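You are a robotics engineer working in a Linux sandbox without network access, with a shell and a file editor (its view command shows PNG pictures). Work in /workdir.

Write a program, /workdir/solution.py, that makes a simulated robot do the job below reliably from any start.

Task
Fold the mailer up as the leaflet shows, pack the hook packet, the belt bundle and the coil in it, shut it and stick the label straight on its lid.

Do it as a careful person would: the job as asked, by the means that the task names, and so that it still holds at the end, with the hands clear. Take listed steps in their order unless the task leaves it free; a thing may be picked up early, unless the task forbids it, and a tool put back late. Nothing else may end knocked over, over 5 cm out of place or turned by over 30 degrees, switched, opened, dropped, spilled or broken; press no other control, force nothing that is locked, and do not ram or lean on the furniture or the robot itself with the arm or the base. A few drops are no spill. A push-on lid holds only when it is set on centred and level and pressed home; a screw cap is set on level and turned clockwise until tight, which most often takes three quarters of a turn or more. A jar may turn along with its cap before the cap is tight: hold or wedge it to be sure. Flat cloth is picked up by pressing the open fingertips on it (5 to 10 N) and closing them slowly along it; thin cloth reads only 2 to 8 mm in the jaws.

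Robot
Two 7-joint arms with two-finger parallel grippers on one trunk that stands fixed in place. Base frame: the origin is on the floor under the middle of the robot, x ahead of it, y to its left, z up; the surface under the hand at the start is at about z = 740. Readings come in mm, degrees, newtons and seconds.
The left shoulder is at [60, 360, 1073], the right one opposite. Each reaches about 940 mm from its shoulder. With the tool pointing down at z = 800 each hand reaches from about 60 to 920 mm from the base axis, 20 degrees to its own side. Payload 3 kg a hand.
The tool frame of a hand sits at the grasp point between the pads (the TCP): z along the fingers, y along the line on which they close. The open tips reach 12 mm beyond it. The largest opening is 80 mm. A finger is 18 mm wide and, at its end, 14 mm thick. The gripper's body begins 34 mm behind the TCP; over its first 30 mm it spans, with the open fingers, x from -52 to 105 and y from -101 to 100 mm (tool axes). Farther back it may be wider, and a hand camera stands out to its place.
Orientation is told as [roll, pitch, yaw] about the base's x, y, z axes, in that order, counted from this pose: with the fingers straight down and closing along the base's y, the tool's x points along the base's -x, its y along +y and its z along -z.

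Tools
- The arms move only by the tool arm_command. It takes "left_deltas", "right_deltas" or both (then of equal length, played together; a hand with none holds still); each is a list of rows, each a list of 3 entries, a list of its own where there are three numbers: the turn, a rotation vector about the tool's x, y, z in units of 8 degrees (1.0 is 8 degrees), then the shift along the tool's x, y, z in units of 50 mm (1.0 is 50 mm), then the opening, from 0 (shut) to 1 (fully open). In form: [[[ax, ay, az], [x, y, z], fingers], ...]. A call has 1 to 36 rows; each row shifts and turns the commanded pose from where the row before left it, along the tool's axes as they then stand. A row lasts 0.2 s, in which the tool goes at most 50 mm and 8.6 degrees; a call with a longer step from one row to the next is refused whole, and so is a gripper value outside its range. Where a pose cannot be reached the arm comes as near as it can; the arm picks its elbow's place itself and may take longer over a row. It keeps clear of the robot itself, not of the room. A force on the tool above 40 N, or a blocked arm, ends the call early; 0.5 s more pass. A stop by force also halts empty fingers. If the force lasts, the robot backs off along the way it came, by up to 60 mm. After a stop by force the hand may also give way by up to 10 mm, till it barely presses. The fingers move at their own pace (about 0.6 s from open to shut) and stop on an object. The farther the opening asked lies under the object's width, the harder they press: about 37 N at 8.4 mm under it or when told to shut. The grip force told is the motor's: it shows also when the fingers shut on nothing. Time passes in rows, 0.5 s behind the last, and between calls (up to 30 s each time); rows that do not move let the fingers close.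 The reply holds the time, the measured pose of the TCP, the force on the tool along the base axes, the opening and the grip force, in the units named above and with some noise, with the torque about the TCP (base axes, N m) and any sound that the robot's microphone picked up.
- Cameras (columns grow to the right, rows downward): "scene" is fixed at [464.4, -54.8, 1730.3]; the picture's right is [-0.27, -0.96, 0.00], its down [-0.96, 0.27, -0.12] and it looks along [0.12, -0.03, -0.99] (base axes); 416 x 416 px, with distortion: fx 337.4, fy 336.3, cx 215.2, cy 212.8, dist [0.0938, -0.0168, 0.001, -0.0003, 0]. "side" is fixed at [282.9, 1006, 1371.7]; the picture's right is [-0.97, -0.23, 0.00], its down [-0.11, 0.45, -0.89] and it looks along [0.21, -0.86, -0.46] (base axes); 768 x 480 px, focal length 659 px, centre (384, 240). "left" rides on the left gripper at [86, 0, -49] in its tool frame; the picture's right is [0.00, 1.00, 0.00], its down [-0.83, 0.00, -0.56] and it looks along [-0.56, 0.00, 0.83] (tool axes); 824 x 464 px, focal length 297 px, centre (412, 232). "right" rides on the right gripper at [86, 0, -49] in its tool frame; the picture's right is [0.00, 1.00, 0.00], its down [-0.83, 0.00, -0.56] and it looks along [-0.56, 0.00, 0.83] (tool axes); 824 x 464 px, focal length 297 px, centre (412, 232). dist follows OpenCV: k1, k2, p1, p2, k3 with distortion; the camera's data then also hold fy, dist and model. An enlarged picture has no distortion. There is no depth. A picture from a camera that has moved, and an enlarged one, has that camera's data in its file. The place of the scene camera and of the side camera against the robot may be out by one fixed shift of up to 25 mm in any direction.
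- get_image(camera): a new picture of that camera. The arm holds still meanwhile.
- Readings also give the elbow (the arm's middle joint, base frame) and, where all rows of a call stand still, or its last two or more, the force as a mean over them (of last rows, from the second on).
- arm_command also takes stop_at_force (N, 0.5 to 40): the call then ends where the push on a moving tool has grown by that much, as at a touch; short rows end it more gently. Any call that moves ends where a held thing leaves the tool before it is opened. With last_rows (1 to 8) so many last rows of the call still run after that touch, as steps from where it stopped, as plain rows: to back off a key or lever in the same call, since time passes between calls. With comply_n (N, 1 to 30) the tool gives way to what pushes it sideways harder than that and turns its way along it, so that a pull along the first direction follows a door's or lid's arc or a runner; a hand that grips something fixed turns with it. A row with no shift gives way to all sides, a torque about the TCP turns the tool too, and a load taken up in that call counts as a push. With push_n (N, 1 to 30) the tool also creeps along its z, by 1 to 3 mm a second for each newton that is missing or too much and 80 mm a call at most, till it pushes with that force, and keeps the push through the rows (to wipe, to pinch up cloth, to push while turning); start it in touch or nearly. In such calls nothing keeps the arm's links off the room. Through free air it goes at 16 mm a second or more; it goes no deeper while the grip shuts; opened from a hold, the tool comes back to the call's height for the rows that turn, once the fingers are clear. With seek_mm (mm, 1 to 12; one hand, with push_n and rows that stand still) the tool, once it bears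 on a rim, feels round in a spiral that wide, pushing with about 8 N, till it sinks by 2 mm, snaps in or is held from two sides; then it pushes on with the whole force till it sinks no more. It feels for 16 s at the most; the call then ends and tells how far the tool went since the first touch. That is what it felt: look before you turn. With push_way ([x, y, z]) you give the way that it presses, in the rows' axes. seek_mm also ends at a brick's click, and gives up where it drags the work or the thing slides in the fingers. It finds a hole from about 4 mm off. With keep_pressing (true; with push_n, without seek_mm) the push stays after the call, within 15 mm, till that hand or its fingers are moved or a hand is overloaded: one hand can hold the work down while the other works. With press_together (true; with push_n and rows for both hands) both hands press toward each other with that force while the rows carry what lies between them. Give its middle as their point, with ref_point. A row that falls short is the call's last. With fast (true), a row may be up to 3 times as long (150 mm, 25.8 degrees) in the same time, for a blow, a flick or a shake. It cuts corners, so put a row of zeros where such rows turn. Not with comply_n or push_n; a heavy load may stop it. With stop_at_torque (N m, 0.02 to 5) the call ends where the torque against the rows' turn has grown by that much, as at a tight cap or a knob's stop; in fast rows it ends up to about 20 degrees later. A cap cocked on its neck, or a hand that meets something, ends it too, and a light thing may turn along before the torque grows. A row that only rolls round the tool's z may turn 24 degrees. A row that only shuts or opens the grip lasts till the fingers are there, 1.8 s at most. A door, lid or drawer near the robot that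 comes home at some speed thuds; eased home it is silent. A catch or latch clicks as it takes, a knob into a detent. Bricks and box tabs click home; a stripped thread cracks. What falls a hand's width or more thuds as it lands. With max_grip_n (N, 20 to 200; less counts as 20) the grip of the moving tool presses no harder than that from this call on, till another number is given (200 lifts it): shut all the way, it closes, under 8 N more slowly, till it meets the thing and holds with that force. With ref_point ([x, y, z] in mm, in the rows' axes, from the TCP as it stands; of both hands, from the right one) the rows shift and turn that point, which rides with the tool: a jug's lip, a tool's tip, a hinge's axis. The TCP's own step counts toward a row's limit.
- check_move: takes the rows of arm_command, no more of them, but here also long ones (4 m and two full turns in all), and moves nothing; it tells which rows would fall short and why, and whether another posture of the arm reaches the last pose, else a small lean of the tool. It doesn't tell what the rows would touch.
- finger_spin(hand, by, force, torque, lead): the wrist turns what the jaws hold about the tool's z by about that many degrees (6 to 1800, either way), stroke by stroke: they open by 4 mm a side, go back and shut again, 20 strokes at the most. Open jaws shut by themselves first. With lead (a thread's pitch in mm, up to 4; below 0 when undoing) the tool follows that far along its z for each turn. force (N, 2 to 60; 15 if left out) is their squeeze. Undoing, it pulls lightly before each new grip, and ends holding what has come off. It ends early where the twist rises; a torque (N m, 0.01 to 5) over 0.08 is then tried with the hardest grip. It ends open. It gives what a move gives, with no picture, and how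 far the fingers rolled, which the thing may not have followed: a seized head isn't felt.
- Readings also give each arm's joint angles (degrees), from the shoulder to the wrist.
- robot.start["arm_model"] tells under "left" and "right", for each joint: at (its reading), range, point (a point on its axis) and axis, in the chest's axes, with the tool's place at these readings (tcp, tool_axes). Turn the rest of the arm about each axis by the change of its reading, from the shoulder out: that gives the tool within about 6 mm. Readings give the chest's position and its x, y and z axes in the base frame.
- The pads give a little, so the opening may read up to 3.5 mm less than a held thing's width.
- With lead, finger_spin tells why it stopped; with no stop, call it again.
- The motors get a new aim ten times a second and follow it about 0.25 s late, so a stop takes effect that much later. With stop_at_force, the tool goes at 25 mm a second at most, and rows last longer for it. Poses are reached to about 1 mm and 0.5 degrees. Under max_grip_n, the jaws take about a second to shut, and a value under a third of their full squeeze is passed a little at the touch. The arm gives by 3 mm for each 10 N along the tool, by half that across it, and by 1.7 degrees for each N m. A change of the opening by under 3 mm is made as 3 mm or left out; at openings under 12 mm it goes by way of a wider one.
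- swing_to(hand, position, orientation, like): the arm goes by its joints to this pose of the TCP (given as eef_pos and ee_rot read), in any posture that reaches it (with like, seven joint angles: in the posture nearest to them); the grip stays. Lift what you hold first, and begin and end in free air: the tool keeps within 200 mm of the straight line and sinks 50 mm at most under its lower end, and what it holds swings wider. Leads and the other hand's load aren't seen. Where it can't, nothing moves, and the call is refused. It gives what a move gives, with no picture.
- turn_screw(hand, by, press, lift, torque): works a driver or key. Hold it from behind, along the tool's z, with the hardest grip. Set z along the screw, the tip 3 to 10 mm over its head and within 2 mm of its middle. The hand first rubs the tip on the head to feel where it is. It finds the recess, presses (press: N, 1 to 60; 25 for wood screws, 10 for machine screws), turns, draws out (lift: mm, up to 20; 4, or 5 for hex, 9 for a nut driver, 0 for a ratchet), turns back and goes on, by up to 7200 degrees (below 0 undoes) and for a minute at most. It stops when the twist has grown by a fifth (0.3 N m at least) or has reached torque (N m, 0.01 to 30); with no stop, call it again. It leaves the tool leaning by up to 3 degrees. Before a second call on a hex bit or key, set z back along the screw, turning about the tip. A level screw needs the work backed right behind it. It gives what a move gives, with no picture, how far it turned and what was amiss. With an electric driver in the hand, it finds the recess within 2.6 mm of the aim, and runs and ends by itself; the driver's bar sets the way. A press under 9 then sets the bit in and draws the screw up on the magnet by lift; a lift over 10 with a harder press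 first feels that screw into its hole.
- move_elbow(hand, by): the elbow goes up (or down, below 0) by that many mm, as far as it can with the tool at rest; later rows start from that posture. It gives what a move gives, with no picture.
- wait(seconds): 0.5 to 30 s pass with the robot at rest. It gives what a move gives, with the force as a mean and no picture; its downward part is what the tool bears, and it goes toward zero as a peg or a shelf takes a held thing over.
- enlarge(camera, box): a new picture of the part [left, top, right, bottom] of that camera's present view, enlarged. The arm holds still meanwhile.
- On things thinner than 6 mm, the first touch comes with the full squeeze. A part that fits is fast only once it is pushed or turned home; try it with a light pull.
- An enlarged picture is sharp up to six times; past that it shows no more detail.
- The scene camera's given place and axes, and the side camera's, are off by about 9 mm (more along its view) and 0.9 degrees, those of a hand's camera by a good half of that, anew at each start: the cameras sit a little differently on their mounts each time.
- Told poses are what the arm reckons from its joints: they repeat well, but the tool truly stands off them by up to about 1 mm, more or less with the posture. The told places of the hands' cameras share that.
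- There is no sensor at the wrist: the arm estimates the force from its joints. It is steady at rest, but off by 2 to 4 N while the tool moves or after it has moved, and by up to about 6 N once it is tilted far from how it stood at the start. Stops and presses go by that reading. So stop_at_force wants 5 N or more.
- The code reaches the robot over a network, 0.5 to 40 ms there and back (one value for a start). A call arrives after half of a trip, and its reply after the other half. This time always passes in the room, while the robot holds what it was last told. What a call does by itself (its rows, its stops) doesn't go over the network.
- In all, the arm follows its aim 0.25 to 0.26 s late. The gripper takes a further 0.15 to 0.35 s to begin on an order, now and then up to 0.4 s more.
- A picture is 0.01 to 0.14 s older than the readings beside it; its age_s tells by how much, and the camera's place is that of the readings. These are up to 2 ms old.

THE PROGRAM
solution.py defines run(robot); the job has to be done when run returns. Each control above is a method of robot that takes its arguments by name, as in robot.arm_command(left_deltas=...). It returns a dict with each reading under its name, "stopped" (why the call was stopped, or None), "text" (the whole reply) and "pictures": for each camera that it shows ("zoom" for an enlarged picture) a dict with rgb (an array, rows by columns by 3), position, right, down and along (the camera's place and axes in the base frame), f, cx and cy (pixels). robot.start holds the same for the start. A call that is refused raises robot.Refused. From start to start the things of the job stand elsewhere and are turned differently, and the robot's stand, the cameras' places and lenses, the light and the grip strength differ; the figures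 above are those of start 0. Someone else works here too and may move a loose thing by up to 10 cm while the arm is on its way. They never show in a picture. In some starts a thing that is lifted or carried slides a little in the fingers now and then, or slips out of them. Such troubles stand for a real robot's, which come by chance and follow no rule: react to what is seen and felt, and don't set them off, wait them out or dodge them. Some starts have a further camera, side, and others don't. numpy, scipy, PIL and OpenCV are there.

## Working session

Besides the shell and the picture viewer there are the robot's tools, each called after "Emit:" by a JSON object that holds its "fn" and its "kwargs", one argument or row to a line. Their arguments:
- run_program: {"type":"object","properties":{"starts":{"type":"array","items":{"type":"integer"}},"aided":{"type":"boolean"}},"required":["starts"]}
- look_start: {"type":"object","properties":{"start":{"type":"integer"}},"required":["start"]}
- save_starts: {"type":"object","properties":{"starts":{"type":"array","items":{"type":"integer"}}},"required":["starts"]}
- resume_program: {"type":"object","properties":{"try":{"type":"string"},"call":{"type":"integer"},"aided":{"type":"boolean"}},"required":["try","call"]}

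Start 0 reads:
time: 0.0
left_eef_pos: [507.6, 267.6, 1022.7]
left_ee_rot: [0.0, 0.0, 0.0]
left_contact_force: [0.0, 0.0, 0.0]
left_wrist_torque: [0.0, 0.0, 0.0]
left_width: 80.0
left_gripper_force: 0.1
left_joint angles: [6.8, -12.1, 4.7, 139.7, 1.3, 52.3, 10.7]
left_elbow: [73.0, 352.0, 1399.1]
right_eef_pos: [483.2, -207.3, 1040.5]
right_ee_rot: [-0.1, -0.1, -0.3]
right_contact_force: [0.0, 0.0, 0.0]
right_wrist_torque: [0.0, 0.0, 0.0]
right_width: 80.0
right_gripper_force: 0.0
right_joint angles: [10.2, -14.9, 9.3, 139.6, 2.8, 55.1, 18.0]
right_elbow: [55.0, -347.0, 1399.1]
chest position: [0.1, 0.1, 1073.0]
chest axes: [[1.0, 0.0, 0.0], [0.0, 1.0, 0.0], [0.0, 0.0, 1.0]]
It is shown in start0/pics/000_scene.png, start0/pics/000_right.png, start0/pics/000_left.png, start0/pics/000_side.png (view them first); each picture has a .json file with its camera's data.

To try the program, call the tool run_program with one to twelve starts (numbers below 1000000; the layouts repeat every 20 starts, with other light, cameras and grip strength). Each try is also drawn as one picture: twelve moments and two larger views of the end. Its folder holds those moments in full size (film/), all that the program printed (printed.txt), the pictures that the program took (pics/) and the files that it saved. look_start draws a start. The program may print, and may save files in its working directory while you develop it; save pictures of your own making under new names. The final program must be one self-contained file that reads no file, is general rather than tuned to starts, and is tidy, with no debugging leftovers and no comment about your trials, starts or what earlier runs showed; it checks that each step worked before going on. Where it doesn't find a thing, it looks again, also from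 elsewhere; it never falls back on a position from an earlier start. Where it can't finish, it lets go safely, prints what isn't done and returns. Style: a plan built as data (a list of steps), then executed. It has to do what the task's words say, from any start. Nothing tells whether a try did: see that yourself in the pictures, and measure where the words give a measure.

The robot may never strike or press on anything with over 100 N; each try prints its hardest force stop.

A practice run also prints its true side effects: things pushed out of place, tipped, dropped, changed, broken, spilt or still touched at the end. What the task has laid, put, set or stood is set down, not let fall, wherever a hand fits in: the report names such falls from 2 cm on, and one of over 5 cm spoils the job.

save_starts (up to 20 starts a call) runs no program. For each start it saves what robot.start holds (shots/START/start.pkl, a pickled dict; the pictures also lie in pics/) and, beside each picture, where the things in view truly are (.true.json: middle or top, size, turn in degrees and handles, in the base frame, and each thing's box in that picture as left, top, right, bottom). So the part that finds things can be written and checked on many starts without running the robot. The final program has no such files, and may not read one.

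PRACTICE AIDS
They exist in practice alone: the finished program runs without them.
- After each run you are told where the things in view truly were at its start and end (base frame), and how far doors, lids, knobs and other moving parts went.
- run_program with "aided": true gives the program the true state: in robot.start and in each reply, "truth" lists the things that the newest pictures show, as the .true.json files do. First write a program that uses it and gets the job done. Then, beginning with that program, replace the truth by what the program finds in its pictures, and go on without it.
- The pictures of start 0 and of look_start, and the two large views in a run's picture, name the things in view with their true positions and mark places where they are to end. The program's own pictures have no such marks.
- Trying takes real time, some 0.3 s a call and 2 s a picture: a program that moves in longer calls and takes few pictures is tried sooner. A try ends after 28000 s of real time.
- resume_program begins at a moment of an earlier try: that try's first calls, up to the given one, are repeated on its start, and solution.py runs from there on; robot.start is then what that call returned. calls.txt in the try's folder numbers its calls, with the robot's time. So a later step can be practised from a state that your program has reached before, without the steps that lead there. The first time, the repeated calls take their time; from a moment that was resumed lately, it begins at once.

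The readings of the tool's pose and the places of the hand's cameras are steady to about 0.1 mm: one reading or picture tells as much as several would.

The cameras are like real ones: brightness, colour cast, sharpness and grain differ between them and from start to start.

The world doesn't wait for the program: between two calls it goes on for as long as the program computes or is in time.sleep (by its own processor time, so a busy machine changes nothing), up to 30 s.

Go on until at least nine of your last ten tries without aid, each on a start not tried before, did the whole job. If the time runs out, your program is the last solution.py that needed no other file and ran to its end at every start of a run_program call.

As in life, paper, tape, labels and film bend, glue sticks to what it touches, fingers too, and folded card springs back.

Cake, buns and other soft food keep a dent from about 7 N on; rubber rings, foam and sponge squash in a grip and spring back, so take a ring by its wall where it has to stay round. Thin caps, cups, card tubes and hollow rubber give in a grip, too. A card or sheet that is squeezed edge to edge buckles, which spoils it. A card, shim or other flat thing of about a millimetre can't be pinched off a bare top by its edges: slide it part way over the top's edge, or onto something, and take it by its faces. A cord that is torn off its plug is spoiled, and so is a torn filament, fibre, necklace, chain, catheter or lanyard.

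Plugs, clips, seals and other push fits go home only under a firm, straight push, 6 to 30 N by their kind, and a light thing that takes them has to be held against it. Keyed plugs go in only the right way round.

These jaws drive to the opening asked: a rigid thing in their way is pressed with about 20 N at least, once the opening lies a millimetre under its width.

```bash
cd /workdir; ls -laR . | head -50; cat start0/pics/*.json; nproc; free -g; python3 -V
```

```text
.:
total 16
drwxr-xr-x  4 agent agent 4096 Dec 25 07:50 .
drwxr-xr-x 22 root  root  4096 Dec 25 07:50 ..
drwxr-xr-x  2 agent agent 4096 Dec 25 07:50 pics
drwxr-xr-x  3 agent agent 4096 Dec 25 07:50 start0

./pics:
total 8
drwxr-xr-x 2 agent agent 4096 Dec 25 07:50 .
drwxr-xr-x 4 agent agent 4096 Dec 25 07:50 ..

./start0:
total 12
drwxr-xr-x 3 agent agent 4096 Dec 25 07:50 .
drwxr-xr-x 4 agent agent 4096 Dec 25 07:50 ..
drwxr-xr-x 2 agent agent 4096 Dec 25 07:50 pics

./start0/pics:
total 1796
drwxr-xr-x 2 agent agent   4096 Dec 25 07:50 .
drwxr-xr-x 3 agent agent   4096 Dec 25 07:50 ..
-rw-r--r-- 1 agent agent    192 Jan  1  1970 000_left.json
-rw-r--r-- 1 agent agent 435166 Jan  1  1970 000_left.png
-rw-r--r-- 1 agent agent    196 Jan  1  1970 000_right.json
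-rw-r--r-- 1 agent agent 596267 Jan  1  1970 000_right.png
-rw-r--r-- 1 agent agent    275 Jan  1  1970 000_scene.json
-rw-r--r-- 1 agent agent 257423 Jan  1  1970 000_scene.png
-rw-r--r-- 1 agent agent    197 Jan  1  1970 000_side.json
-rw-r--r-- 1 agent agent 518855 Jan  1  1970 000_side.png
{"position": [420.7, 267.3, 1072.8], "right": [-0.0005, 1.0, 0.0004], "down": [0.8275, 0.0002, 0.5614], "along": [0.5614, 0.0007, -0.8275], "f": 296.7, "cx": 412.0, "cy": 232.0, "age_s": 0.11}{"position": [396.2, -206.5, 1088.7], "right": [0.0047, 1.0, -0.0006], "down": [0.8266, -0.0036, 0.5627], "along": [0.5627, -0.0032, -0.8267], "f": 296.7, "cx": 412.0, "cy": 232.0, "age_s": 0.096}{"position": [464.4, -54.8, 1730.3], "right": [-0.2681, -0.9634, 0.0], "down": [-0.9563, 0.2661, -0.1211], "along": [0.1167, -0.0325, -0.9926], "f": 337.4, "cx": 215.2, "cy": 212.8, "fy": 336.3, "dist": [0.0938, -0.0168, 0.001, -0.0003, 0], "model": "radial", "age_s": 0.102}{"position": [282.9, 1006.0, 1371.7], "right": [-0.9721, -0.2346, 0.0], "down": [-0.1077, 0.4462, -0.8884], "along": [0.2084, -0.8636, -0.459], "f": 659.4, "cx": 384.0, "cy": 240.0, "age_s": 0.096}2
               total        used        free      shared  buff/cache   available
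Mem:               3           0           3           0           0           3
Swap:              0           0           0
Python 3.13.15
```

View /workdir/start0/pics/000_scene.png

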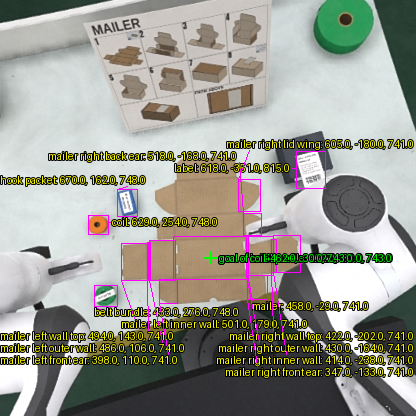

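View /workdir/start0/pics/000_right.png

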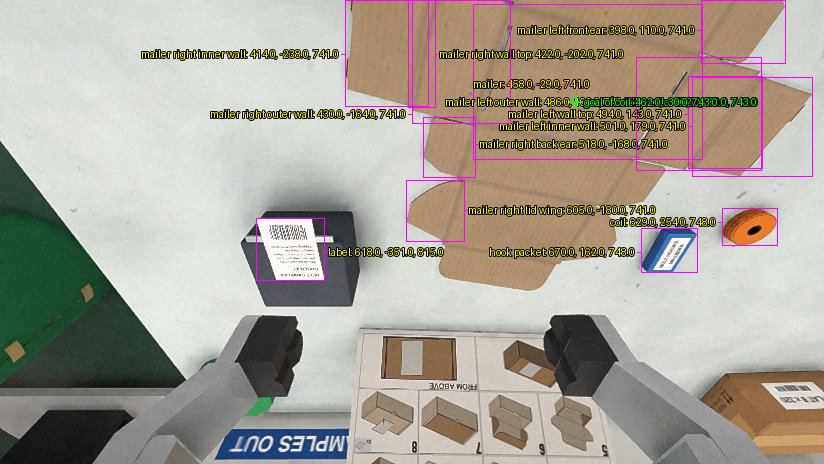

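View /workdir/start0/pics/000_left.png

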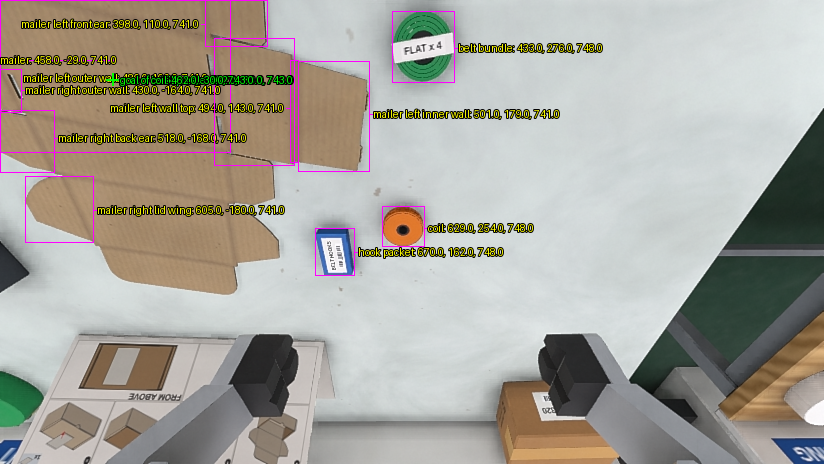

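View /workdir/start0/pics/000_side.png

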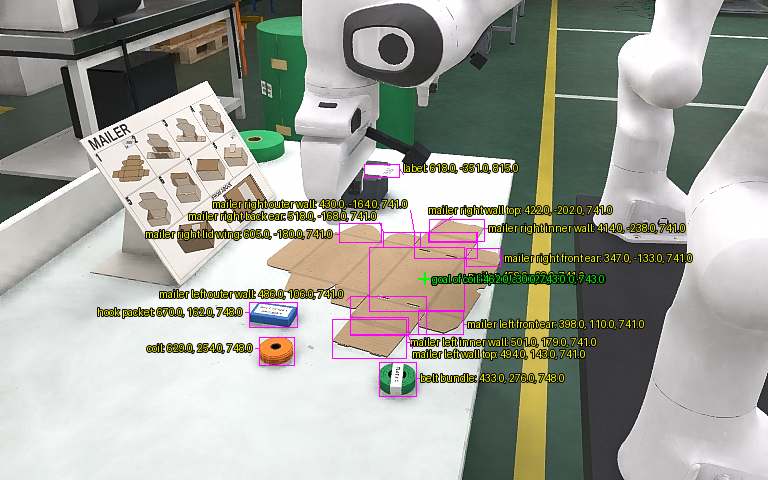

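Emit:
{"fn": "save_starts", "kwargs": {
  "starts": [0,1,2,3,4,5,6,7,8,9,10,11,12,13,14,15,16,17,18,19]
}}

```text
shots/0: start.pkl, pics/000_scene.true.json, pics/000_right.true.json, pics/000_left.true.json, pics/000_side.true.json
shots/1: start.pkl, pics/000_scene.true.json, pics/000_right.true.json, pics/000_left.true.json, pics/000_side.true.json
shots/2: start.pkl, pics/000_scene.true.json, pics/000_right.true.json, pics/000_left.true.json, pics/000_side.true.json
shots/3: start.pkl, pics/000_scene.true.json, pics/000_right.true.json, pics/000_left.true.json, pics/000_side.true.json
shots/4: start.pkl, pics/000_scene.true.json, pics/000_right.true.json, pics/000_left.true.json, pics/000_side.true.json
shots/5: start.pkl, pics/000_scene.true.json, pics/000_right.true.json, pics/000_left.true.json, pics/000_side.true.json
shots/6: start.pkl, pics/000_scene.true.json, pics/000_right.true.json, pics/000_left.true.json, pics/000_side.true.json
shots/7: start.pkl, pics/000_scene.true.json, pics/000_right.true.json, pics/000_left.true.json, pics/000_side.true.json
shots/8: start.pkl, pics/000_scene.true.json, pics/000_right.true.json, pics/000_left.true.json, pics/000_side.true.json
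shots/9: start.pkl, pics/000_scene.true.json, pics/000_right.true.json, pics/000_left.true.json, pics/000_side.true.json
shots/10: start.pkl, pics/000_scene.true.json, pics/000_right.true.json, pics/000_left.true.json, pics/000_side.true.json
shots/11: start.pkl, pics/000_scene.true.json, pics/000_right.true.json, pics/000_left.true.json, pics/000_side.true.json
shots/12: start.pkl, pics/000_scene.true.json, pics/000_right.true.json, pics/000_left.true.json, pics/000_side.true.json
shots/13: start.pkl, pics/000_scene.true.json, pics/000_right.true.json, pics/000_left.true.json, pics/000_side.true.json
shots/14: start.pkl, pics/000_scene.true.json, pics/000_right.true.json, pics/000_left.true.json, pics/000_side.true.json
shots/15: start.pkl, pics/000_scene.true.json, pics/000_right.true.json, pics/000_left.true.json, pics/000_side.true.json
shots/16: start.pkl, pics/000_scene.true.json, pics/000_right.true.json, pics/000_left.true.json, pics/000_side.true.json
shots/17: start.pkl, pics/000_scene.true.json, pics/000_right.true.json, pics/000_left.true.json, pics/000_side.true.json
shots/18: start.pkl, pics/000_scene.true.json, pics/000_right.true.json, pics/000_left.true.json, pics/000_side.true.json
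shots/19: start.pkl, pics/000_scene.true.json, pics/000_right.true.json, pics/000_left.true.json, pics/000_side.true.json
```

```bash
cd /workdir; ls shots/0 shots/0/pics; cat shots/0/pics/000_scene.true.json; echo; python3 -c "
import pickle
s=pickle.load(open('shots/0/start.pkl','rb'))
for k,v in s.items():
    if k=='pictures':
        for c,p in v.items(): print(c,{a:(b if a!='rgb' else b.shape) for a,b in p.items()})
    else: print(k,repr(v))
"; pip list 2>/dev/null
```

```text
shots/0:
pics
start.pkl

shots/0/pics:
000_left.json
000_left.png
000_left.true.json
000_right.json
000_right.png
000_right.true.json
000_scene.json
000_scene.png
000_scene.true.json
000_side.json
000_side.png
000_side.true.json
{"time_s": 0.0, "things": [{"name": "mailer", "centre": [458.0, -29.0, 741.0], "size": [206.0, 108.0, 3.0], "yaw": -102.0, "tilt": 0, "foot_top_z": [740.0, 743.0], "box": [173, 236, 248, 279]}, {"name": "hook packet", "centre": [670.0, 162.0, 748.0], "size": [70.0, 40.0, 16.0], "yaw": -180.0, "tilt": 0, "foot_top_z": [740.0, 756.0], "box": [117, 189, 137, 216]}, {"name": "mailer inside", "top": [462.0, -30.0, 743.0], "size": [162.0, 81.0], "yaw": -102.0}, {"name": "belt bundle", "centre": [433.0, 276.0, 748.0], "size": [54.0, 54.0, 17.0], "yaw": 98.0, "tilt": 0, "foot_top_z": [740.0, 757.0], "box": [94, 285, 117, 306]}, {"name": "coil", "centre": [629.0, 254.0, 748.0], "size": [52.0, 52.0, 16.0], "yaw": -105.0, "tilt": 0, "foot_top_z": [740.0, 756.0], "box": [88, 215, 108, 234]}, {"name": "label", "centre": [618.0, -351.0, 815.0], "size": [60.0, 90.0, 0.0], "yaw": -90.0, "tilt": 0, "foot_top_z": [814.0, 816.0], "box": [296, 151, 325, 188]}, {"name": "mailer left inner wall", "centre": [501.0, 179.0, 741.0], "handles": [[507.0, 205.0, 741.0]], "moves": "turns", "axis":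 [0.98, -0.2, 0.0], "pivot": [494.0, 146.0, 741.0], "now": 0.0, "shut_open": [90.0, 0.0], "box": [121, 243, 148, 280]}, {"name": "mailer right back ear", "centre": [518.0, -168.0, 741.0], "handles": [[510.0, -185.0, 741.0]], "moves": "turns", "axis": [-0.98, 0.2, 0.0], "pivot": [525.0, -145.0, 741.0], "now": 0.0, "shut_open": [90.0, 0.0], "box": [243, 213, 261, 235]}, {"name": "mailer right wall top", "centre": [422.0, -202.0, 741.0], "moves": "turns", "axis": [-0.98, 0.2, 0.0], "pivot": [423.0, -198.0, 741.0], "now": 0.0, "shut_open": [90.0, 0.0], "box": [271, 239, 276, 272]}, {"name": "mailer right outer wall", "centre": [430.0, -164.0, 741.0], "moves": "turns", "axis": [-0.98, 0.2, 0.0], "pivot": [437.0, -130.0, 741.0], "now": -0.0, "shut_open": [90.0, 0.0], "box": [246, 236, 273, 275]}, {"name": "mailer left wall top", "centre": [494.0, 143.0, 741.0], "moves": "turns", "axis": [0.98, -0.2, 0.0], "pivot": [493.0, 139.0, 741.0], "now": 0.0, "shut_open": [90.0, 0.0], "box": [147, 242, 150, 280]}, {"name": "mailer right inner wall", "centre": [414.0, -238.0, 741.0], "handles": [[409.0, -264.0, 741.0]], "moves": "turns", "axis": [-0.98, 0.2, 0.0], "pivot": [421.0, -205.0, 741.0], "now": 0.0, "shut_open": [90.0, 0.0], "box": [273, 235, 300, 272]}, {"name": "mailer right lid wing", "centre": [605.0, -180.0, 741.0], "handles": [[610.0, -208.0, 741.0]], "moves": "turns", "axis": [-0.98, 0.2, 0.0], "pivot": [609.0, -155.0, 741.0], "now": 0.0, "shut_open": [90.0, 0.0], "box": [238, 179, 260, 211]}, {"name": "mailer left outer wall", "centre": [486.0, 106.0, 741.0], "moves": "turns", "axis": [0.98, -0.2, 0.0], "pivot": [479.0, 72.0, 741.0], "now": -0.0, "shut_open": [90.0, 0.0], "box": [149, 240, 175, 280]}, {"name": "mailer right front ear", "centre": [347.0, -133.0, 741.0], "handles":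 [[347.0, -151.0, 741.0]], "moves": "turns", "axis": [-0.98, 0.2, 0.0], "pivot": [350.0, -109.0, 741.0], "now": -0.0, "shut_open": [90.0, 0.0], "box": [247, 275, 267, 299]}, {"name": "mailer left front ear", "centre": [398.0, 110.0, 741.0], "handles": [[405.0, 127.0, 741.0]], "moves": "turns", "axis": [0.98, -0.2, 0.0], "pivot": [391.0, 87.0, 741.0], "now": -0.0, "shut_open": [90.0, 0.0], "box": [159, 279, 177, 303]}]}
stopped None
text 'time: 0.0\nleft_eef_pos: [507.6, 267.6, 1022.7]\nleft_ee_rot: [0.0, 0.0, 0.0]\nleft_contact_force: [0.0, 0.0, 0.0]\nleft_wrist_torque: [0.0, 0.0, 0.0]\nleft_width: 80.0\nleft_gripper_force: 0.1\nleft_joint angles: [6.8, -12.1, 4.7, 139.7, 1.3, 52.3, 10.7]\nleft_elbow: [73.0, 352.0, 1399.1]\nright_eef_pos: [483.2, -207.3, 1040.5]\nright_ee_rot: [-0.1, -0.1, -0.3]\nright_contact_force: [0.0, 0.0, 0.0]\nright_wrist_torque: [0.0, 0.0, 0.0]\nright_width: 80.0\nright_gripper_force: 0.0\nright_joint angles: [10.2, -14.9, 9.3, 139.6, 2.8, 55.1, 18.0]\nright_elbow: [55.0, -347.0, 1399.1]\nchest position: [0.1, 0.1, 1073.0]\nchest axes: [[1.0, 0.0, 0.0], [0.0, 1.0, 0.0], [0.0, 0.0, 1.0]]'
time 0.0
left_eef_pos [507.6, 267.6, 1022.7]
left_ee_rot [0.0, 0.0, 0.0]
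left_contact_force [0.0, 0.0, 0.0]
left_wrist_torque [0.0, 0.0, 0.0]
left_width 80.0
left_gripper_force 0.1
left_joint angles [6.8, -12.1, 4.7, 139.7, 1.3, 52.3, 10.7]
left_elbow [73.0, 352.0, 1399.1]
right_eef_pos [483.2, -207.3, 1040.5]
right_ee_rot [-0.1, -0.1, -0.3]
right_contact_force [0.0, 0.0, 0.0]
right_wrist_torque [0.0, 0.0, 0.0]
right_width 80.0
right_gripper_force 0.0
right_joint angles [10.2, -14.9, 9.3, 139.6, 2.8, 55.1, 18.0]
right_elbow [55.0, -347.0, 1399.1]
chest position [0.1, 0.1, 1073.0]
chest axes [[1.0, 0.0, 0.0], [0.0, 1.0, 0.0], [0.0, 0.0, 1.0]]
scene {'position': array([ 464.4,  -54.8, 1730.3]), 'right': array([-0.2681, -0.9634,  0.    ]), 'down': array([-0.9563,  0.2661, -0.1211]), 'along': array([ 0.1167, -0.0325, -0.9926]), 'f': 337.4, 'cx': 215.2, 'cy': 212.8, 'fy': 336.3, 'dist': array([ 0.0938, -0.0168,  0.001 , -0.0003,  0.    ]), 'model': 'radial', 'age_s': 0.102, 'rgb': (416, 416, 3)}
right {'position': array([ 396.2, -206.5, 1088.7]), 'right': array([ 4.7e-03,  1.0e+00, -6.0e-04]), 'down': array([ 0.8266, -0.0036,  0.5627]), 'along': array([ 0.5627, -0.0032, -0.8267]), 'f': 296.7, 'cx': 412.0, 'cy': 232.0, 'age_s': 0.096, 'rgb': (464, 824, 3)}
left {'position': array([ 420.7,  267.3, 1072.8]), 'right': array([-5.e-04,  1.e+00,  4.e-04]), 'down': array([8.275e-01, 2.000e-04, 5.614e-01]), 'along': array([ 5.614e-01,  7.000e-04, -8.275e-01]), 'f': 296.7, 'cx': 412.0, 'cy': 232.0, 'age_s': 0.11, 'rgb': (464, 824, 3)}
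side {'position': array([ 282.9, 1006. , 1371.7]), 'right': array([-0.9721, -0.2346,  0.    ]), 'down': array([-0.1077,  0.4462, -0.8884]), 'along': array([ 0.2084, -0.8636, -0.459 ]), 'f': 659.4, 'cx': 384.0, 'cy': 240.0, 'age_s': 0.096, 'rgb': (480, 768, 3)}
arm_model {'left': {'at': [6.85, -12.1, 4.72, 139.75, 1.25, 52.31, 10.7], 'range': [[-164.0, 164.0], [-99.0, 99.0], [-164.0, 164.0], [6.0, 174.0], [-164.0, 164.0], [-33.0, 179.0], [-209.0, 119.0]], 'point': [[60.0, 360.0, 0.0], [60.0, 360.0, 0.0], [-5.8, 367.9, 309.0], [73.2, 351.6, 326.2], [421.1, 284.0, 156.8], [421.1, 284.0, 156.8], [507.6, 267.7, 49.8]], 'axis': [[0.0, 0.0, -1.0], [0.1192, 0.9929, 0.0], [0.2081, -0.025, -0.9778], [0.1986, 0.9799, 0.0172], [-0.7777, 0.1469, 0.6113], [0.1856, 0.9826, -0.0001], [-0.0001, 0.0001, 1.0]], 'slides': [False, False, False, False, False, False, False], 'tcp': [507.6, 267.7, -50.2], 'tool_axes': [[-1.0, 0.0, -0.0001], [0.0, 1.0, -0.0001], [0.0001, -0.0001, -1.0]]}, 'right': {'at': [10.24, -14.9, 9.33, 139.62, 2.82, 55.07, 17.97], 'range': [[-164.0, 164.0], [-99.0, 99.0], [-164.0, 164.0], [6.0, 174.0], [-164.0, 164.0], [-33.0, 179.0], [-209.0, 119.0]], 'point': [[60.0, -360.0, 0.0], [60.0, -360.0, 0.0], [-20.0, -374.4, 305.4], [55.1, -347.3, 326.3], [399.0, -233.8, 174.4], [399.0, -233.8, 174.4], [483.0, -207.2, 67.5]], 'axis': [[0.0, 0.0, 1.0], [-0.1777, 0.9841, 0.0], [-0.2531, -0.0457, 0.9664], [-0.3296, 0.9432, -0.0417], [0.7821, 0.248, -0.5717], [-0.3033, 0.9529, -0.0014], [0.0015, -0.001, -1.0]], 'slides': [False, False, False, False, False, False, False], 'tcp': [483.2, -207.3, -32.5], 'tool_axes': [[-1.0, 0.0055, -0.0015], [0.0055, 1.0, -0.001], [0.0015, -0.001, -1.0]]}}
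```

```bash
cd /workdir; mkdir -p dev; cat > dev/m.py <<'E'
import pickle, json, numpy as np, cv2
from PIL import Image
ims=[]
for s in range(20):
    st=pickle.load(open(f'shots/{s}/start.pkl','rb'))
    ims.append(st['pictures']['scene']['rgb'])
    T={}
    for c in st['pictures']:
        for t in json.load(open(f'shots/{s}/pics/000_{c}.true.json'))['things']: T[t['name']]=t
    print(s,list(st['pictures']),st['left_eef_pos'],st['right_eef_pos'],st['chest position'], st['pictures']['scene']['position'])
    for n in ['mailer','mailer inside','hook packet','belt bundle','coil','label']:
        t=T.get(n)
        if t: print('    ',n,t.get('centre',t.get('top')),t['size'],t['yaw'])
    print('    ',[n for n in T if not n.startswith('mailer') ], len(T))
for k in range(2):
    rows=[np.hstack([cv2.resize(i,(416,416)) for i in ims[k*10+r*4:k*10+r*4+4]+ims[:4]][:4]) for r in range(3)]
    Image.fromarray(np.vstack(rows)).save(f'dev/all{k}.png')
E
python3 dev/m.py
```

```text
0 ['scene', 'right', 'left', 'side'] [507.6, 267.6, 1022.7] [483.2, -207.3, 1040.5] [0.1, 0.1, 1073.0] [ 464.4  -54.8 1730.3]
     mailer [458.0, -29.0, 741.0] [206.0, 108.0, 3.0] -102.0
     mailer inside [462.0, -30.0, 743.0] [162.0, 81.0] -102.0
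     hook packet [670.0, 162.0, 748.0] [70.0, 40.0, 16.0] -180.0
     belt bundle [433.0, 276.0, 748.0] [54.0, 54.0, 17.0] 98.0
     coil [629.0, 254.0, 748.0] [52.0, 52.0, 16.0] -105.0
     label [618.0, -351.0, 815.0] [60.0, 90.0, 0.0] -90.0
     ['hook packet', 'belt bundle', 'coil', 'label'] 16
1 ['scene', 'right', 'left', 'side'] [656.1, 226.4, 1042.5] [492.7, -199.0, 993.6] [-0.1, -0.2, 1073.0] [ 297.5  -72.1 1747.6]
     mailer [466.0, -123.0, 741.0] [206.0, 108.0, 3.0] -63.0
     mailer inside [469.0, -121.0, 743.0] [162.0, 81.0] -63.0
     hook packet [448.0, 198.0, 748.0] [70.0, 40.0, 16.0] -96.0
     belt bundle [646.0, 270.0, 748.0] [54.0, 54.0, 17.0] -29.0
     coil [550.0, 214.0, 748.0] [52.0, 52.0, 16.0] 22.0
     label [628.0, -425.0, 815.0] [60.0, 90.0, 0.0] -108.0
     ['hook packet', 'belt bundle', 'coil', 'label'] 16
2 ['scene', 'right', 'left', 'side'] [431.3, 279.9, 994.1] [479.1, -76.5, 1005.6] [-0.1, -0.0, 1072.9] [ 920.1  263.2 2124.7]
     mailer [483.0, 18.0, 741.0] [206.0, 108.0, 3.0] -113.0
     mailer inside [487.0, 16.0, 743.0] [162.0, 81.0] -113.0
     hook packet [561.0, 451.0, 748.0] [70.0, 40.0, 16.0] 102.0
     belt bundle [370.0, 338.0, 748.0] [54.0, 54.0, 17.0] -117.0
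     coil [482.0, 321.0, 748.0] [52.0, 52.0, 16.0] 93.0
     label [527.0, -330.0, 815.0] [60.0, 90.0, 0.0] -123.0
     ['hook packet', 'belt bundle', 'coil', 'label'] 16
3 ['scene', 'right', 'left', 'side'] [497.6, 321.9, 1024.3] [503.8, -189.8, 1071.8] [-0.1, -0.2, 1073.2] [ 404.2  157.9 1905.2]
     mailer [570.0, -25.0, 741.0] [206.0, 108.0, 3.0] 71.0
     mailer inside [566.0, -24.0, 743.0] [162.0, 81.0] 71.0
     hook packet [390.0, 428.0, 748.0] [70.0, 40.0, 16.0] 131.0
     belt bundle [669.0, 289.0, 748.0] [54.0, 54.0, 17.0] 164.0
     coil [565.0, 273.0, 748.0] [52.0, 52.0, 16.0] 50.0
     label [572.0, -390.0, 815.0] [60.0, 90.0, 0.0] -60.0
     ['hook packet', 'belt bundle', 'coil', 'label', 'label feeder'] 16
4 ['scene', 'right', 'left', 'side'] [633.7, 261.6, 1067.6] [654.7, -200.1, 1025.2] [0.0, -0.0, 1072.8] [ 352.3  -88.2 1757.4]
     mailer [508.0, -65.0, 741.0] [206.0, 108.0, 3.0] -108.0
     mailer inside [512.0, -67.0, 743.0] [162.0, 81.0] -108.0
     hook packet [455.0, 245.0, 748.0] [70.0, 40.0, 16.0] -6.0
     belt bundle [403.0, 168.0, 748.0] [54.0, 54.0, 17.0] -133.0
     coil [605.0, 316.0, 748.0] [52.0, 52.0, 16.0] 142.0
     label [683.0, -401.0, 815.0] [60.0, 90.0, 0.0] -91.0
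     ['hook packet', 'belt bundle', 'coil', 'label', 'label feeder'] 16
5 ['scene', 'right', 'left', 'side'] [543.5, 182.8, 1012.9] [498.0, -247.6, 998.2] [-0.1, 0.0, 1073.0] [ 142.8 -162.8 1715.9]
     mailer [474.0, -111.0, 741.0] [206.0, 108.0, 3.0] -86.0
     mailer inside [478.0, -111.0, 743.0] [162.0, 81.0] -86.0
     hook packet [418.0, 236.0, 748.0] [70.0, 40.0, 16.0] -163.0
     belt bundle [637.0, 129.0, 748.0] [54.0, 54.0, 17.0] 68.0
     coil [380.0, 138.0, 748.0] [52.0, 52.0, 16.0] -50.0
     label [549.0, -457.0, 815.0] [60.0, 90.0, 0.0] -66.0
     ['hook packet', 'belt bundle', 'coil', 'label', 'label feeder'] 16
6 ['scene', 'right', 'left', 'side'] [513.0, 290.5, 1020.1] [519.3, -231.5, 1001.5] [-0.1, -0.1, 1072.8] [ 318.3   48.1 1815.7]
     mailer [482.0, -62.0, 741.0] [206.0, 108.0, 3.0] -152.0
     mailer inside [484.0, -66.0, 743.0] [162.0, 81.0] -152.0
     hook packet [523.0, 196.0, 748.0] [70.0, 40.0, 16.0] -39.0
     belt bundle [402.0, 309.0, 748.0] [54.0, 54.0, 17.0] -65.0
     coil [346.0, 213.0, 748.0] [52.0, 52.0, 16.0] 23.0
     label [484.0, -450.0, 815.0] [60.0, 90.0, 0.0] -63.0
     ['hook packet', 'belt bundle', 'coil', 'label', 'label feeder'] 16
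7 ['scene', 'right', 'left', 'side'] [499.7, 265.0, 1046.7] [573.6, -176.3, 1004.4] [-0.1, 0.1, 1073.0] [ 524.1  135.  1823.4]
     mailer [653.0, -46.0, 741.0] [206.0, 108.0, 3.0] 113.0
     mailer inside [650.0, -47.0, 743.0] [162.0, 81.0] 113.0
     hook packet [442.0, 184.0, 748.0] [70.0, 40.0, 16.0] -47.0
     belt bundle [582.0, 383.0, 748.0] [54.0, 54.0, 17.0] 8.0
     coil [428.0, 304.0, 748.0] [52.0, 52.0, 16.0] -32.0
     label [710.0, -361.0, 815.0] [60.0, 90.0, 0.0] -85.0
     ['hook packet', 'belt bundle', 'coil', 'label'] 16
8 ['scene', 'right', 'left', 'side'] [492.6, 180.0, 1076.9] [600.7, -348.9, 1054.1] [0.2, 0.1, 1072.8] [  56.6  -46.6 1844.1]
     mailer [526.0, -182.0, 741.0] [206.0, 108.0, 3.0] 89.0
     mailer inside [522.0, -182.0, 743.0] [162.0, 81.0] 89.0
     hook packet [310.0, 327.0, 748.0] [70.0, 40.0, 16.0] -56.0
     belt bundle [483.0, 300.0, 748.0] [54.0, 54.0, 17.0] 152.0
     coil [404.0, 148.0, 748.0] [52.0, 52.0, 16.0] 119.0
     label [393.0, -500.0, 815.0] [60.0, 90.0, 0.0] -114.0
     ['hook packet', 'belt bundle', 'coil', 'label', 'label feeder'] 16
9 ['scene', 'right', 'left', 'side'] [373.2, 394.2, 1032.0] [478.7, -78.2, 1013.9] [-0.1, -0.3, 1073.1] [ 349.9 -119.6 1831.1]
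     mailer [485.0, 62.0, 741.0] [206.0, 108.0, 3.0] -72.0
     mailer inside [489.0, 63.0, 743.0] [162.0, 81.0] -72.0
     hook packet [373.0, 372.0, 748.0] [70.0, 40.0, 16.0] -75.0
     belt bundle [370.0, 476.0, 748.0] [54.0, 54.0, 17.0] 135.0
     coil [577.0, 380.0, 748.0] [52.0, 52.0, 16.0] -95.0
     label [460.0, -316.0, 815.0] [60.0, 90.0, 0.0] -93.0
     ['hook packet', 'belt bundle', 'coil', 'label', 'label feeder'] 16
10 ['scene', 'right', 'left', 'side'] [609.9, 199.6, 1024.6] [548.3, -311.0, 1013.7] [-0.0, -0.1, 1072.9] [ 333.3  -58.7 1727.3]
     mailer [541.0, -161.0, 741.0] [206.0, 108.0, 3.0] 5.0
     mailer inside [541.0, -157.0, 743.0] [162.0, 81.0] 5.0
     hook packet [505.0, 267.0, 748.0] [70.0, 40.0, 16.0] -61.0
     belt bundle [293.0, 121.0, 748.0] [54.0, 54.0, 17.0] 52.0
     coil [406.0, 184.0, 748.0] [52.0, 52.0, 16.0] 161.0
     label [561.0, -391.0, 815.0] [60.0, 90.0, 0.0] -116.0
     ['hook packet', 'belt bundle', 'coil', 'label', 'label feeder'] 16
11 ['scene', 'right', 'left', 'side'] [409.3, 329.8, 1079.0] [543.5, -36.4, 1082.8] [-0.3, -0.1, 1072.9] [ 431.2  239.9 1731.7]
     mailer [454.0, 48.0, 741.0] [206.0, 108.0, 3.0] -94.0
     mailer inside [458.0, 48.0, 743.0] [162.0, 81.0] -94.0
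     hook packet [637.0, 293.0, 748.0] [70.0, 40.0, 16.0] -105.0
     belt bundle [368.0, 273.0, 748.0] [54.0, 54.0, 17.0] -110.0
     coil [513.0, 370.0, 748.0] [52.0, 52.0, 16.0] -172.0
     label [586.0, -205.0, 815.0] [60.0, 90.0, 0.0] -79.0
     ['hook packet', 'belt bundle', 'coil', 'label', 'label feeder'] 16
12 ['scene', 'right', 'left', 'side'] [446.3, 452.0, 1051.7] [482.8, -48.3, 1015.7] [0.2, -0.1, 1073.0] [ 200.7  -35.5 1815.7]
     mailer [588.0, 100.0, 741.0] [206.0, 108.0, 3.0] -68.0
     mailer inside [591.0, 101.0, 743.0] [162.0, 81.0] -68.0
     hook packet [556.0, 401.0, 748.0] [70.0, 40.0, 16.0] -132.0
     belt bundle [451.0, 482.0, 748.0] [54.0, 54.0, 17.0] -175.0
     coil [659.0, 426.0, 748.0] [52.0, 52.0, 16.0] 76.0
     label [487.0, -352.0, 815.0] [60.0, 90.0, 0.0] -81.0
     ['hook packet', 'belt bundle', 'coil', 'label'] 16
13 ['scene', 'right', 'left', 'side'] [488.0, 459.2, 1038.6] [527.7, -116.1, 1063.1] [-0.1, 0.2, 1072.9] [ 1.9930e+02 -5.0000e-01  2.1456e+03]
     mailer [554.0, 147.0, 741.0] [206.0, 108.0, 3.0] -156.0
     mailer inside [556.0, 143.0, 743.0] [162.0, 81.0] -156.0
     hook packet [368.0, 350.0, 748.0] [70.0, 40.0, 16.0] -36.0
     belt bundle [297.0, 188.0, 748.0] [54.0, 54.0, 17.0] 166.0
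     coil [526.0, 367.0, 748.0] [52.0, 52.0, 16.0] -145.0
     label [577.0, -378.0, 815.0] [60.0, 90.0, 0.0] -102.0
     ['hook packet', 'belt bundle', 'coil', 'label', 'label feeder'] 16
14 ['scene', 'right', 'left', 'side'] [452.8, 290.0, 1002.6] [544.5, -225.1, 988.9] [-0.1, -0.1, 1072.9] [ 419.4  -13.3 1826.2]
     mailer [604.0, -7.0, 741.0] [206.0, 108.0, 3.0] 156.0
     mailer inside [602.0, -11.0, 743.0] [162.0, 81.0] 156.0
     hook packet [704.0, 199.0, 748.0] [70.0, 40.0, 16.0] -134.0
     belt bundle [597.0, 343.0, 748.0] [54.0, 54.0, 17.0] 29.0
     coil [433.0, 246.0, 748.0] [52.0, 52.0, 16.0] 62.0
     label [431.0, -437.0, 815.0] [60.0, 90.0, 0.0] -127.0
     ['hook packet', 'belt bundle', 'coil', 'label', 'label feeder'] 16
15 ['scene', 'right', 'left', 'side'] [479.7, 325.5, 1039.6] [481.5, -58.8, 979.4] [0.1, -0.0, 1073.1] [ 303.3  201.3 1808.1]
     mailer [463.0, 67.0, 741.0] [206.0, 108.0, 3.0] -157.0
     mailer inside [465.0, 64.0, 743.0] [162.0, 81.0] -157.0
     hook packet [408.0, 275.0, 748.0] [70.0, 40.0, 16.0] 156.0
     belt bundle [312.0, 233.0, 748.0] [54.0, 54.0, 17.0] -6.0
     coil [306.0, 413.0, 748.0] [52.0, 52.0, 16.0] 140.0
     label [587.0, -323.0, 815.0] [60.0, 90.0, 0.0] -126.0
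     ['hook packet', 'belt bundle', 'coil', 'label'] 16
16 ['scene', 'right', 'left', 'side'] [515.4, 301.9, 1070.9] [646.2, -174.4, 1011.6] [-0.1, 0.2, 1072.8] [ 385.8 -126.3 1803.9]
     mailer [545.0, -76.0, 741.0] [206.0, 108.0, 3.0] -48.0
     mailer inside [548.0, -74.0, 743.0] [162.0, 81.0] -48.0
     hook packet [800.0, 319.0, 748.0] [70.0, 40.0, 16.0] -174.0
     belt bundle [548.0, 352.0, 748.0] [54.0, 54.0, 17.0] 126.0
     coil [490.0, 163.0, 748.0] [52.0, 52.0, 16.0] -12.0
     label [498.0, -383.0, 815.0] [60.0, 90.0, 0.0] -110.0
     ['hook packet', 'belt bundle', 'coil', 'label', 'label feeder'] 16
17 ['scene', 'right', 'left', 'side'] [485.7, 391.7, 1028.1] [522.6, -39.7, 976.6] [0.0, 0.1, 1073.0] [ 343.    68.2 1797.5]
     mailer [413.0, 147.0, 741.0] [206.0, 108.0, 3.0] -130.0
     mailer inside [416.0, 144.0, 743.0] [162.0, 81.0] -130.0
     hook packet [489.0, 439.0, 748.0] [70.0, 40.0, 16.0] 76.0
     belt bundle [378.0, 376.0, 748.0] [54.0, 54.0, 17.0] -79.0
     coil [666.0, 202.0, 748.0] [52.0, 52.0, 16.0] -170.0
     label [619.0, -325.0, 815.0] [60.0, 90.0, 0.0] -67.0
     ['hook packet', 'belt bundle', 'coil', 'label'] 16
18 ['scene', 'right', 'left', 'side'] [569.5, 242.3, 1078.9] [621.0, -213.9, 1050.1] [-0.0, 0.0, 1073.0] [ 779.1  -42.8 1875.1]
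     mailer [564.0, -75.0, 741.0] [206.0, 108.0, 3.0] -127.0
     mailer inside [567.0, -77.0, 743.0] [162.0, 81.0] -127.0
     hook packet [760.0, 328.0, 748.0] [70.0, 40.0, 16.0] 79.0
     belt bundle [558.0, 346.0, 748.0] [54.0, 54.0, 17.0] -149.0
     coil [645.0, 243.0, 748.0] [52.0, 52.0, 16.0] -107.0
     label [538.0, -451.0, 815.0] [60.0, 90.0, 0.0] -99.0
     ['hook packet', 'belt bundle', 'coil', 'label', 'label feeder'] 16
19 ['scene', 'right', 'left', 'side'] [594.2, 185.1, 1047.4] [568.7, -395.9, 1023.7] [0.0, -0.1, 1073.3] [ 236.1 -222.1 1770. ]
     mailer [523.0, -183.0, 741.0] [206.0, 108.0, 3.0] -68.0
     mailer inside [527.0, -182.0, 743.0] [162.0, 81.0] -68.0
     hook packet [551.0, 221.0, 748.0] [70.0, 40.0, 16.0] -56.0
     belt bundle [562.0, 104.0, 748.0] [54.0, 54.0, 17.0] -146.0
     coil [437.0, 148.0, 748.0] [52.0, 52.0, 16.0] -70.0
     label [535.0, -510.0, 815.0] [60.0, 90.0, 0.0] -81.0
     ['hook packet', 'belt bundle', 'coil', 'label', 'label feeder'] 16
```

View /workdir/dev/all0.png

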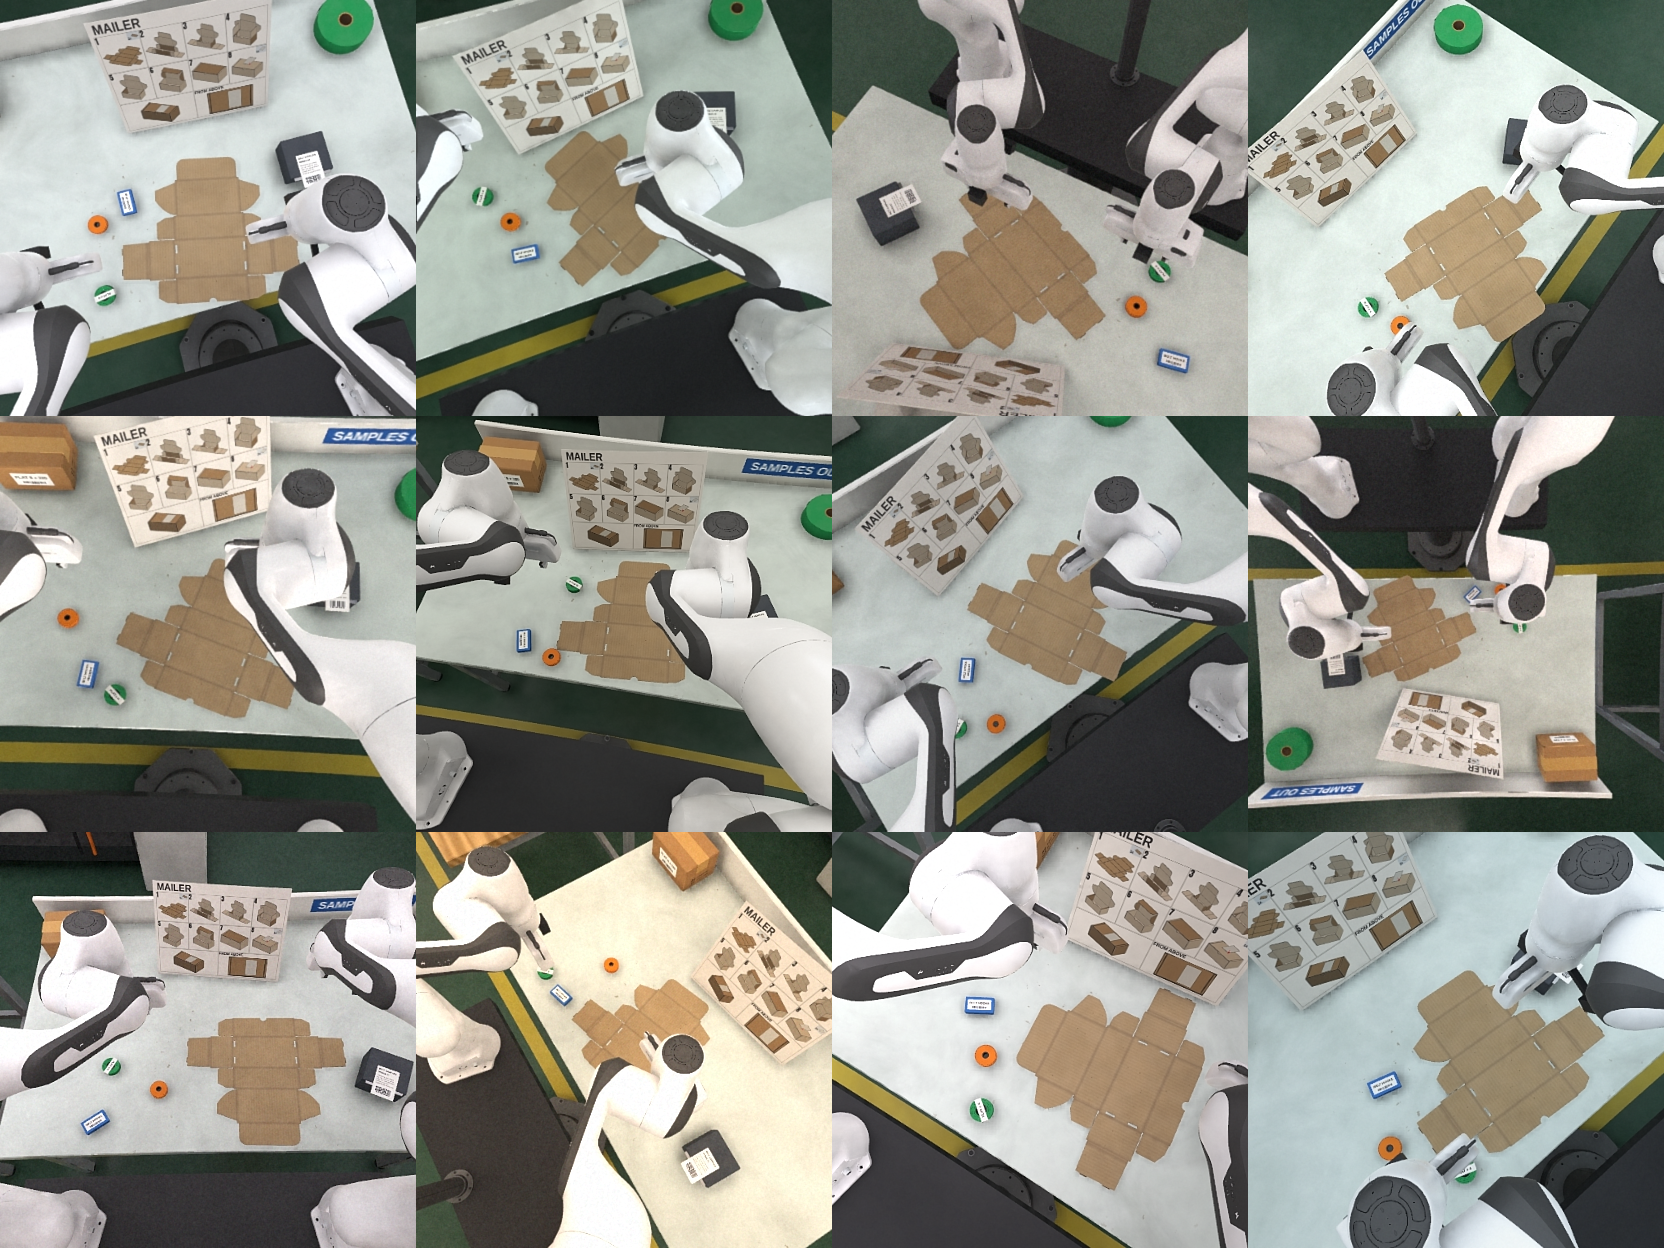

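View /workdir/dev/all1.png

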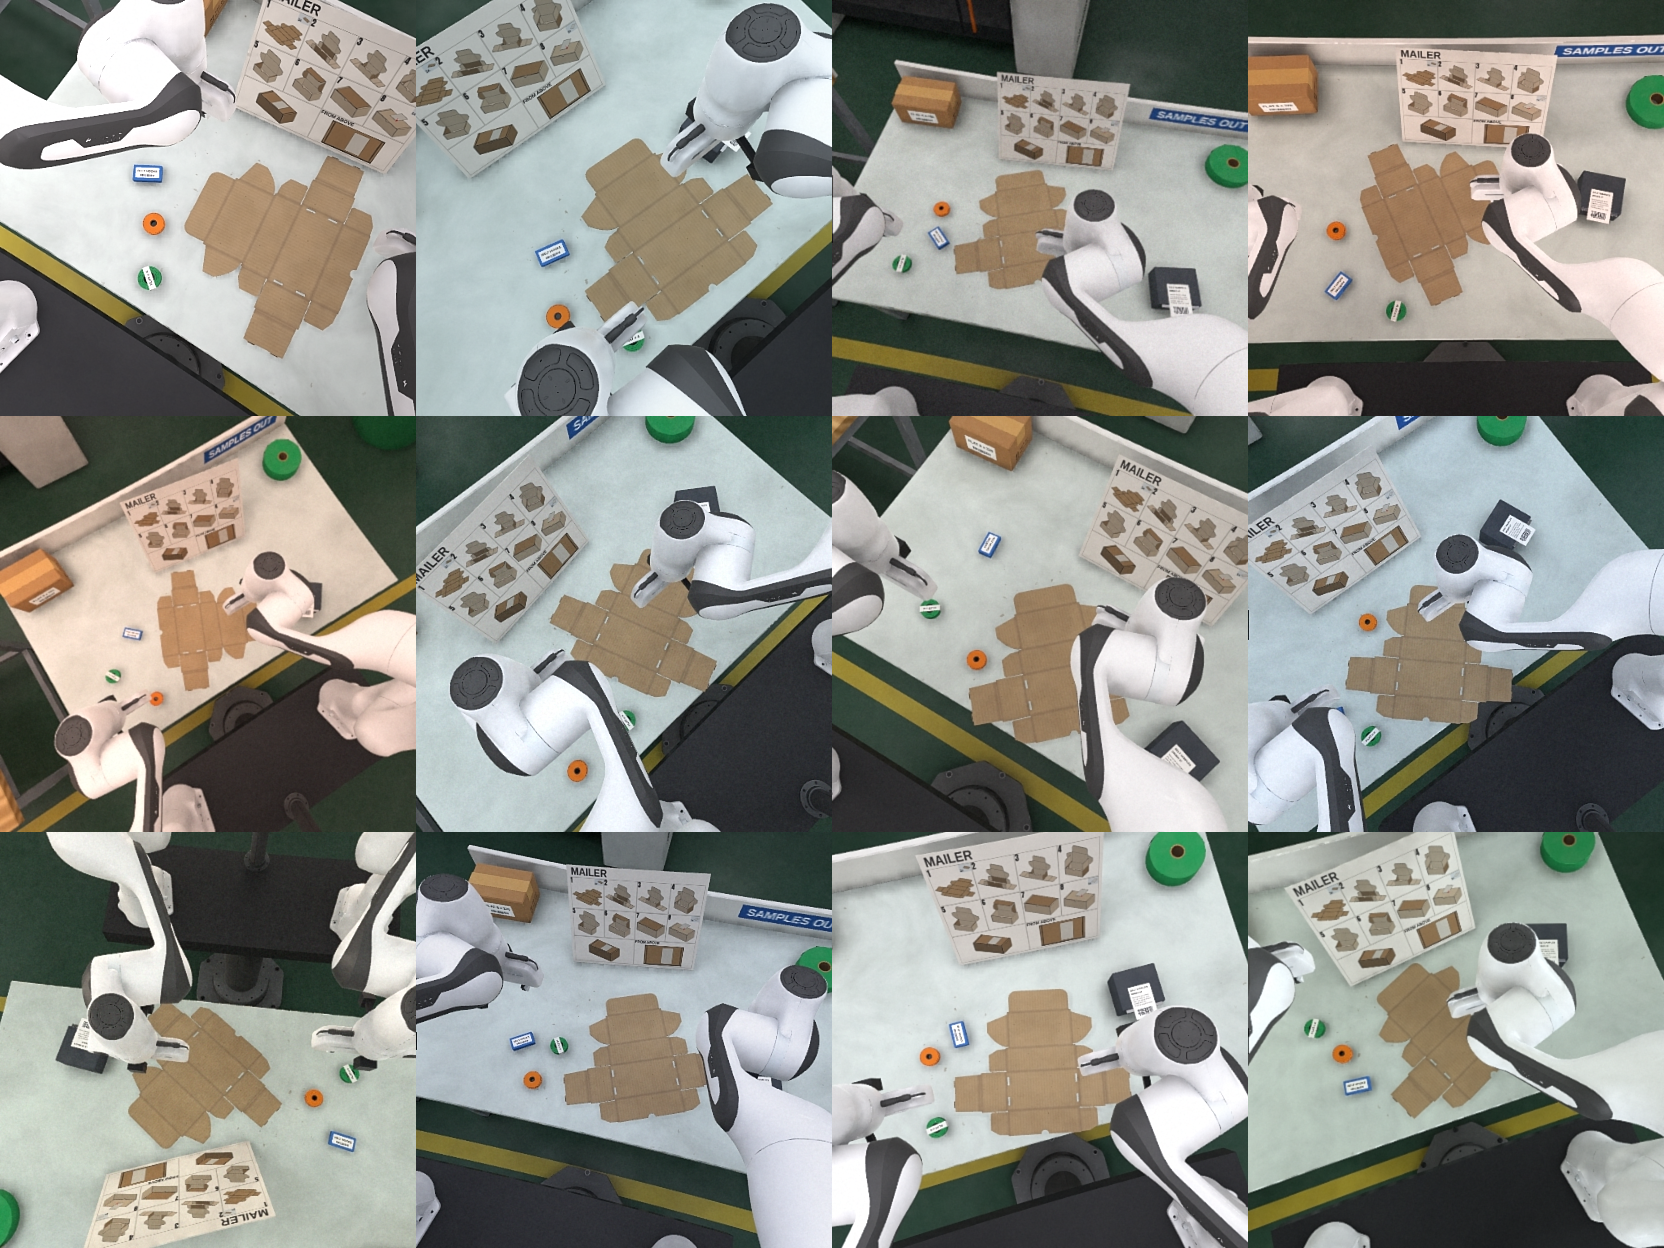

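```bash
cd /workdir; cat > solution.py <<'E'
import numpy as np, json
from PIL import Image
def run(robot):
    print(json.dumps(robot.start.get('truth')))
    def z(c,b,n):
        r=robot.enlarge(camera=c,box=b)
        p=r['pictures']['zoom']; print({k:(v if k!='rgb' else v.shape) for k,v in p.items()}); print(r['text'])
        Image.fromarray(p['rgb']).save(n+'.png')
    z('scene',[80,0,280,140],'leaf')
    z('scene',[85,10,180,75],'leaf1')
    z('scene',[175,0,275,70],'leaf2')
    z('scene',[95,60,190,130],'leaf3')
    z('scene',[180,50,275,120],'leaf4')
    z('scene',[110,145,310,315],'blank')
    z('side',[330,140,420,210],'feeder')
    z('right',[220,190,380,320],'feeder2')
E
```

```text
(no output)
```

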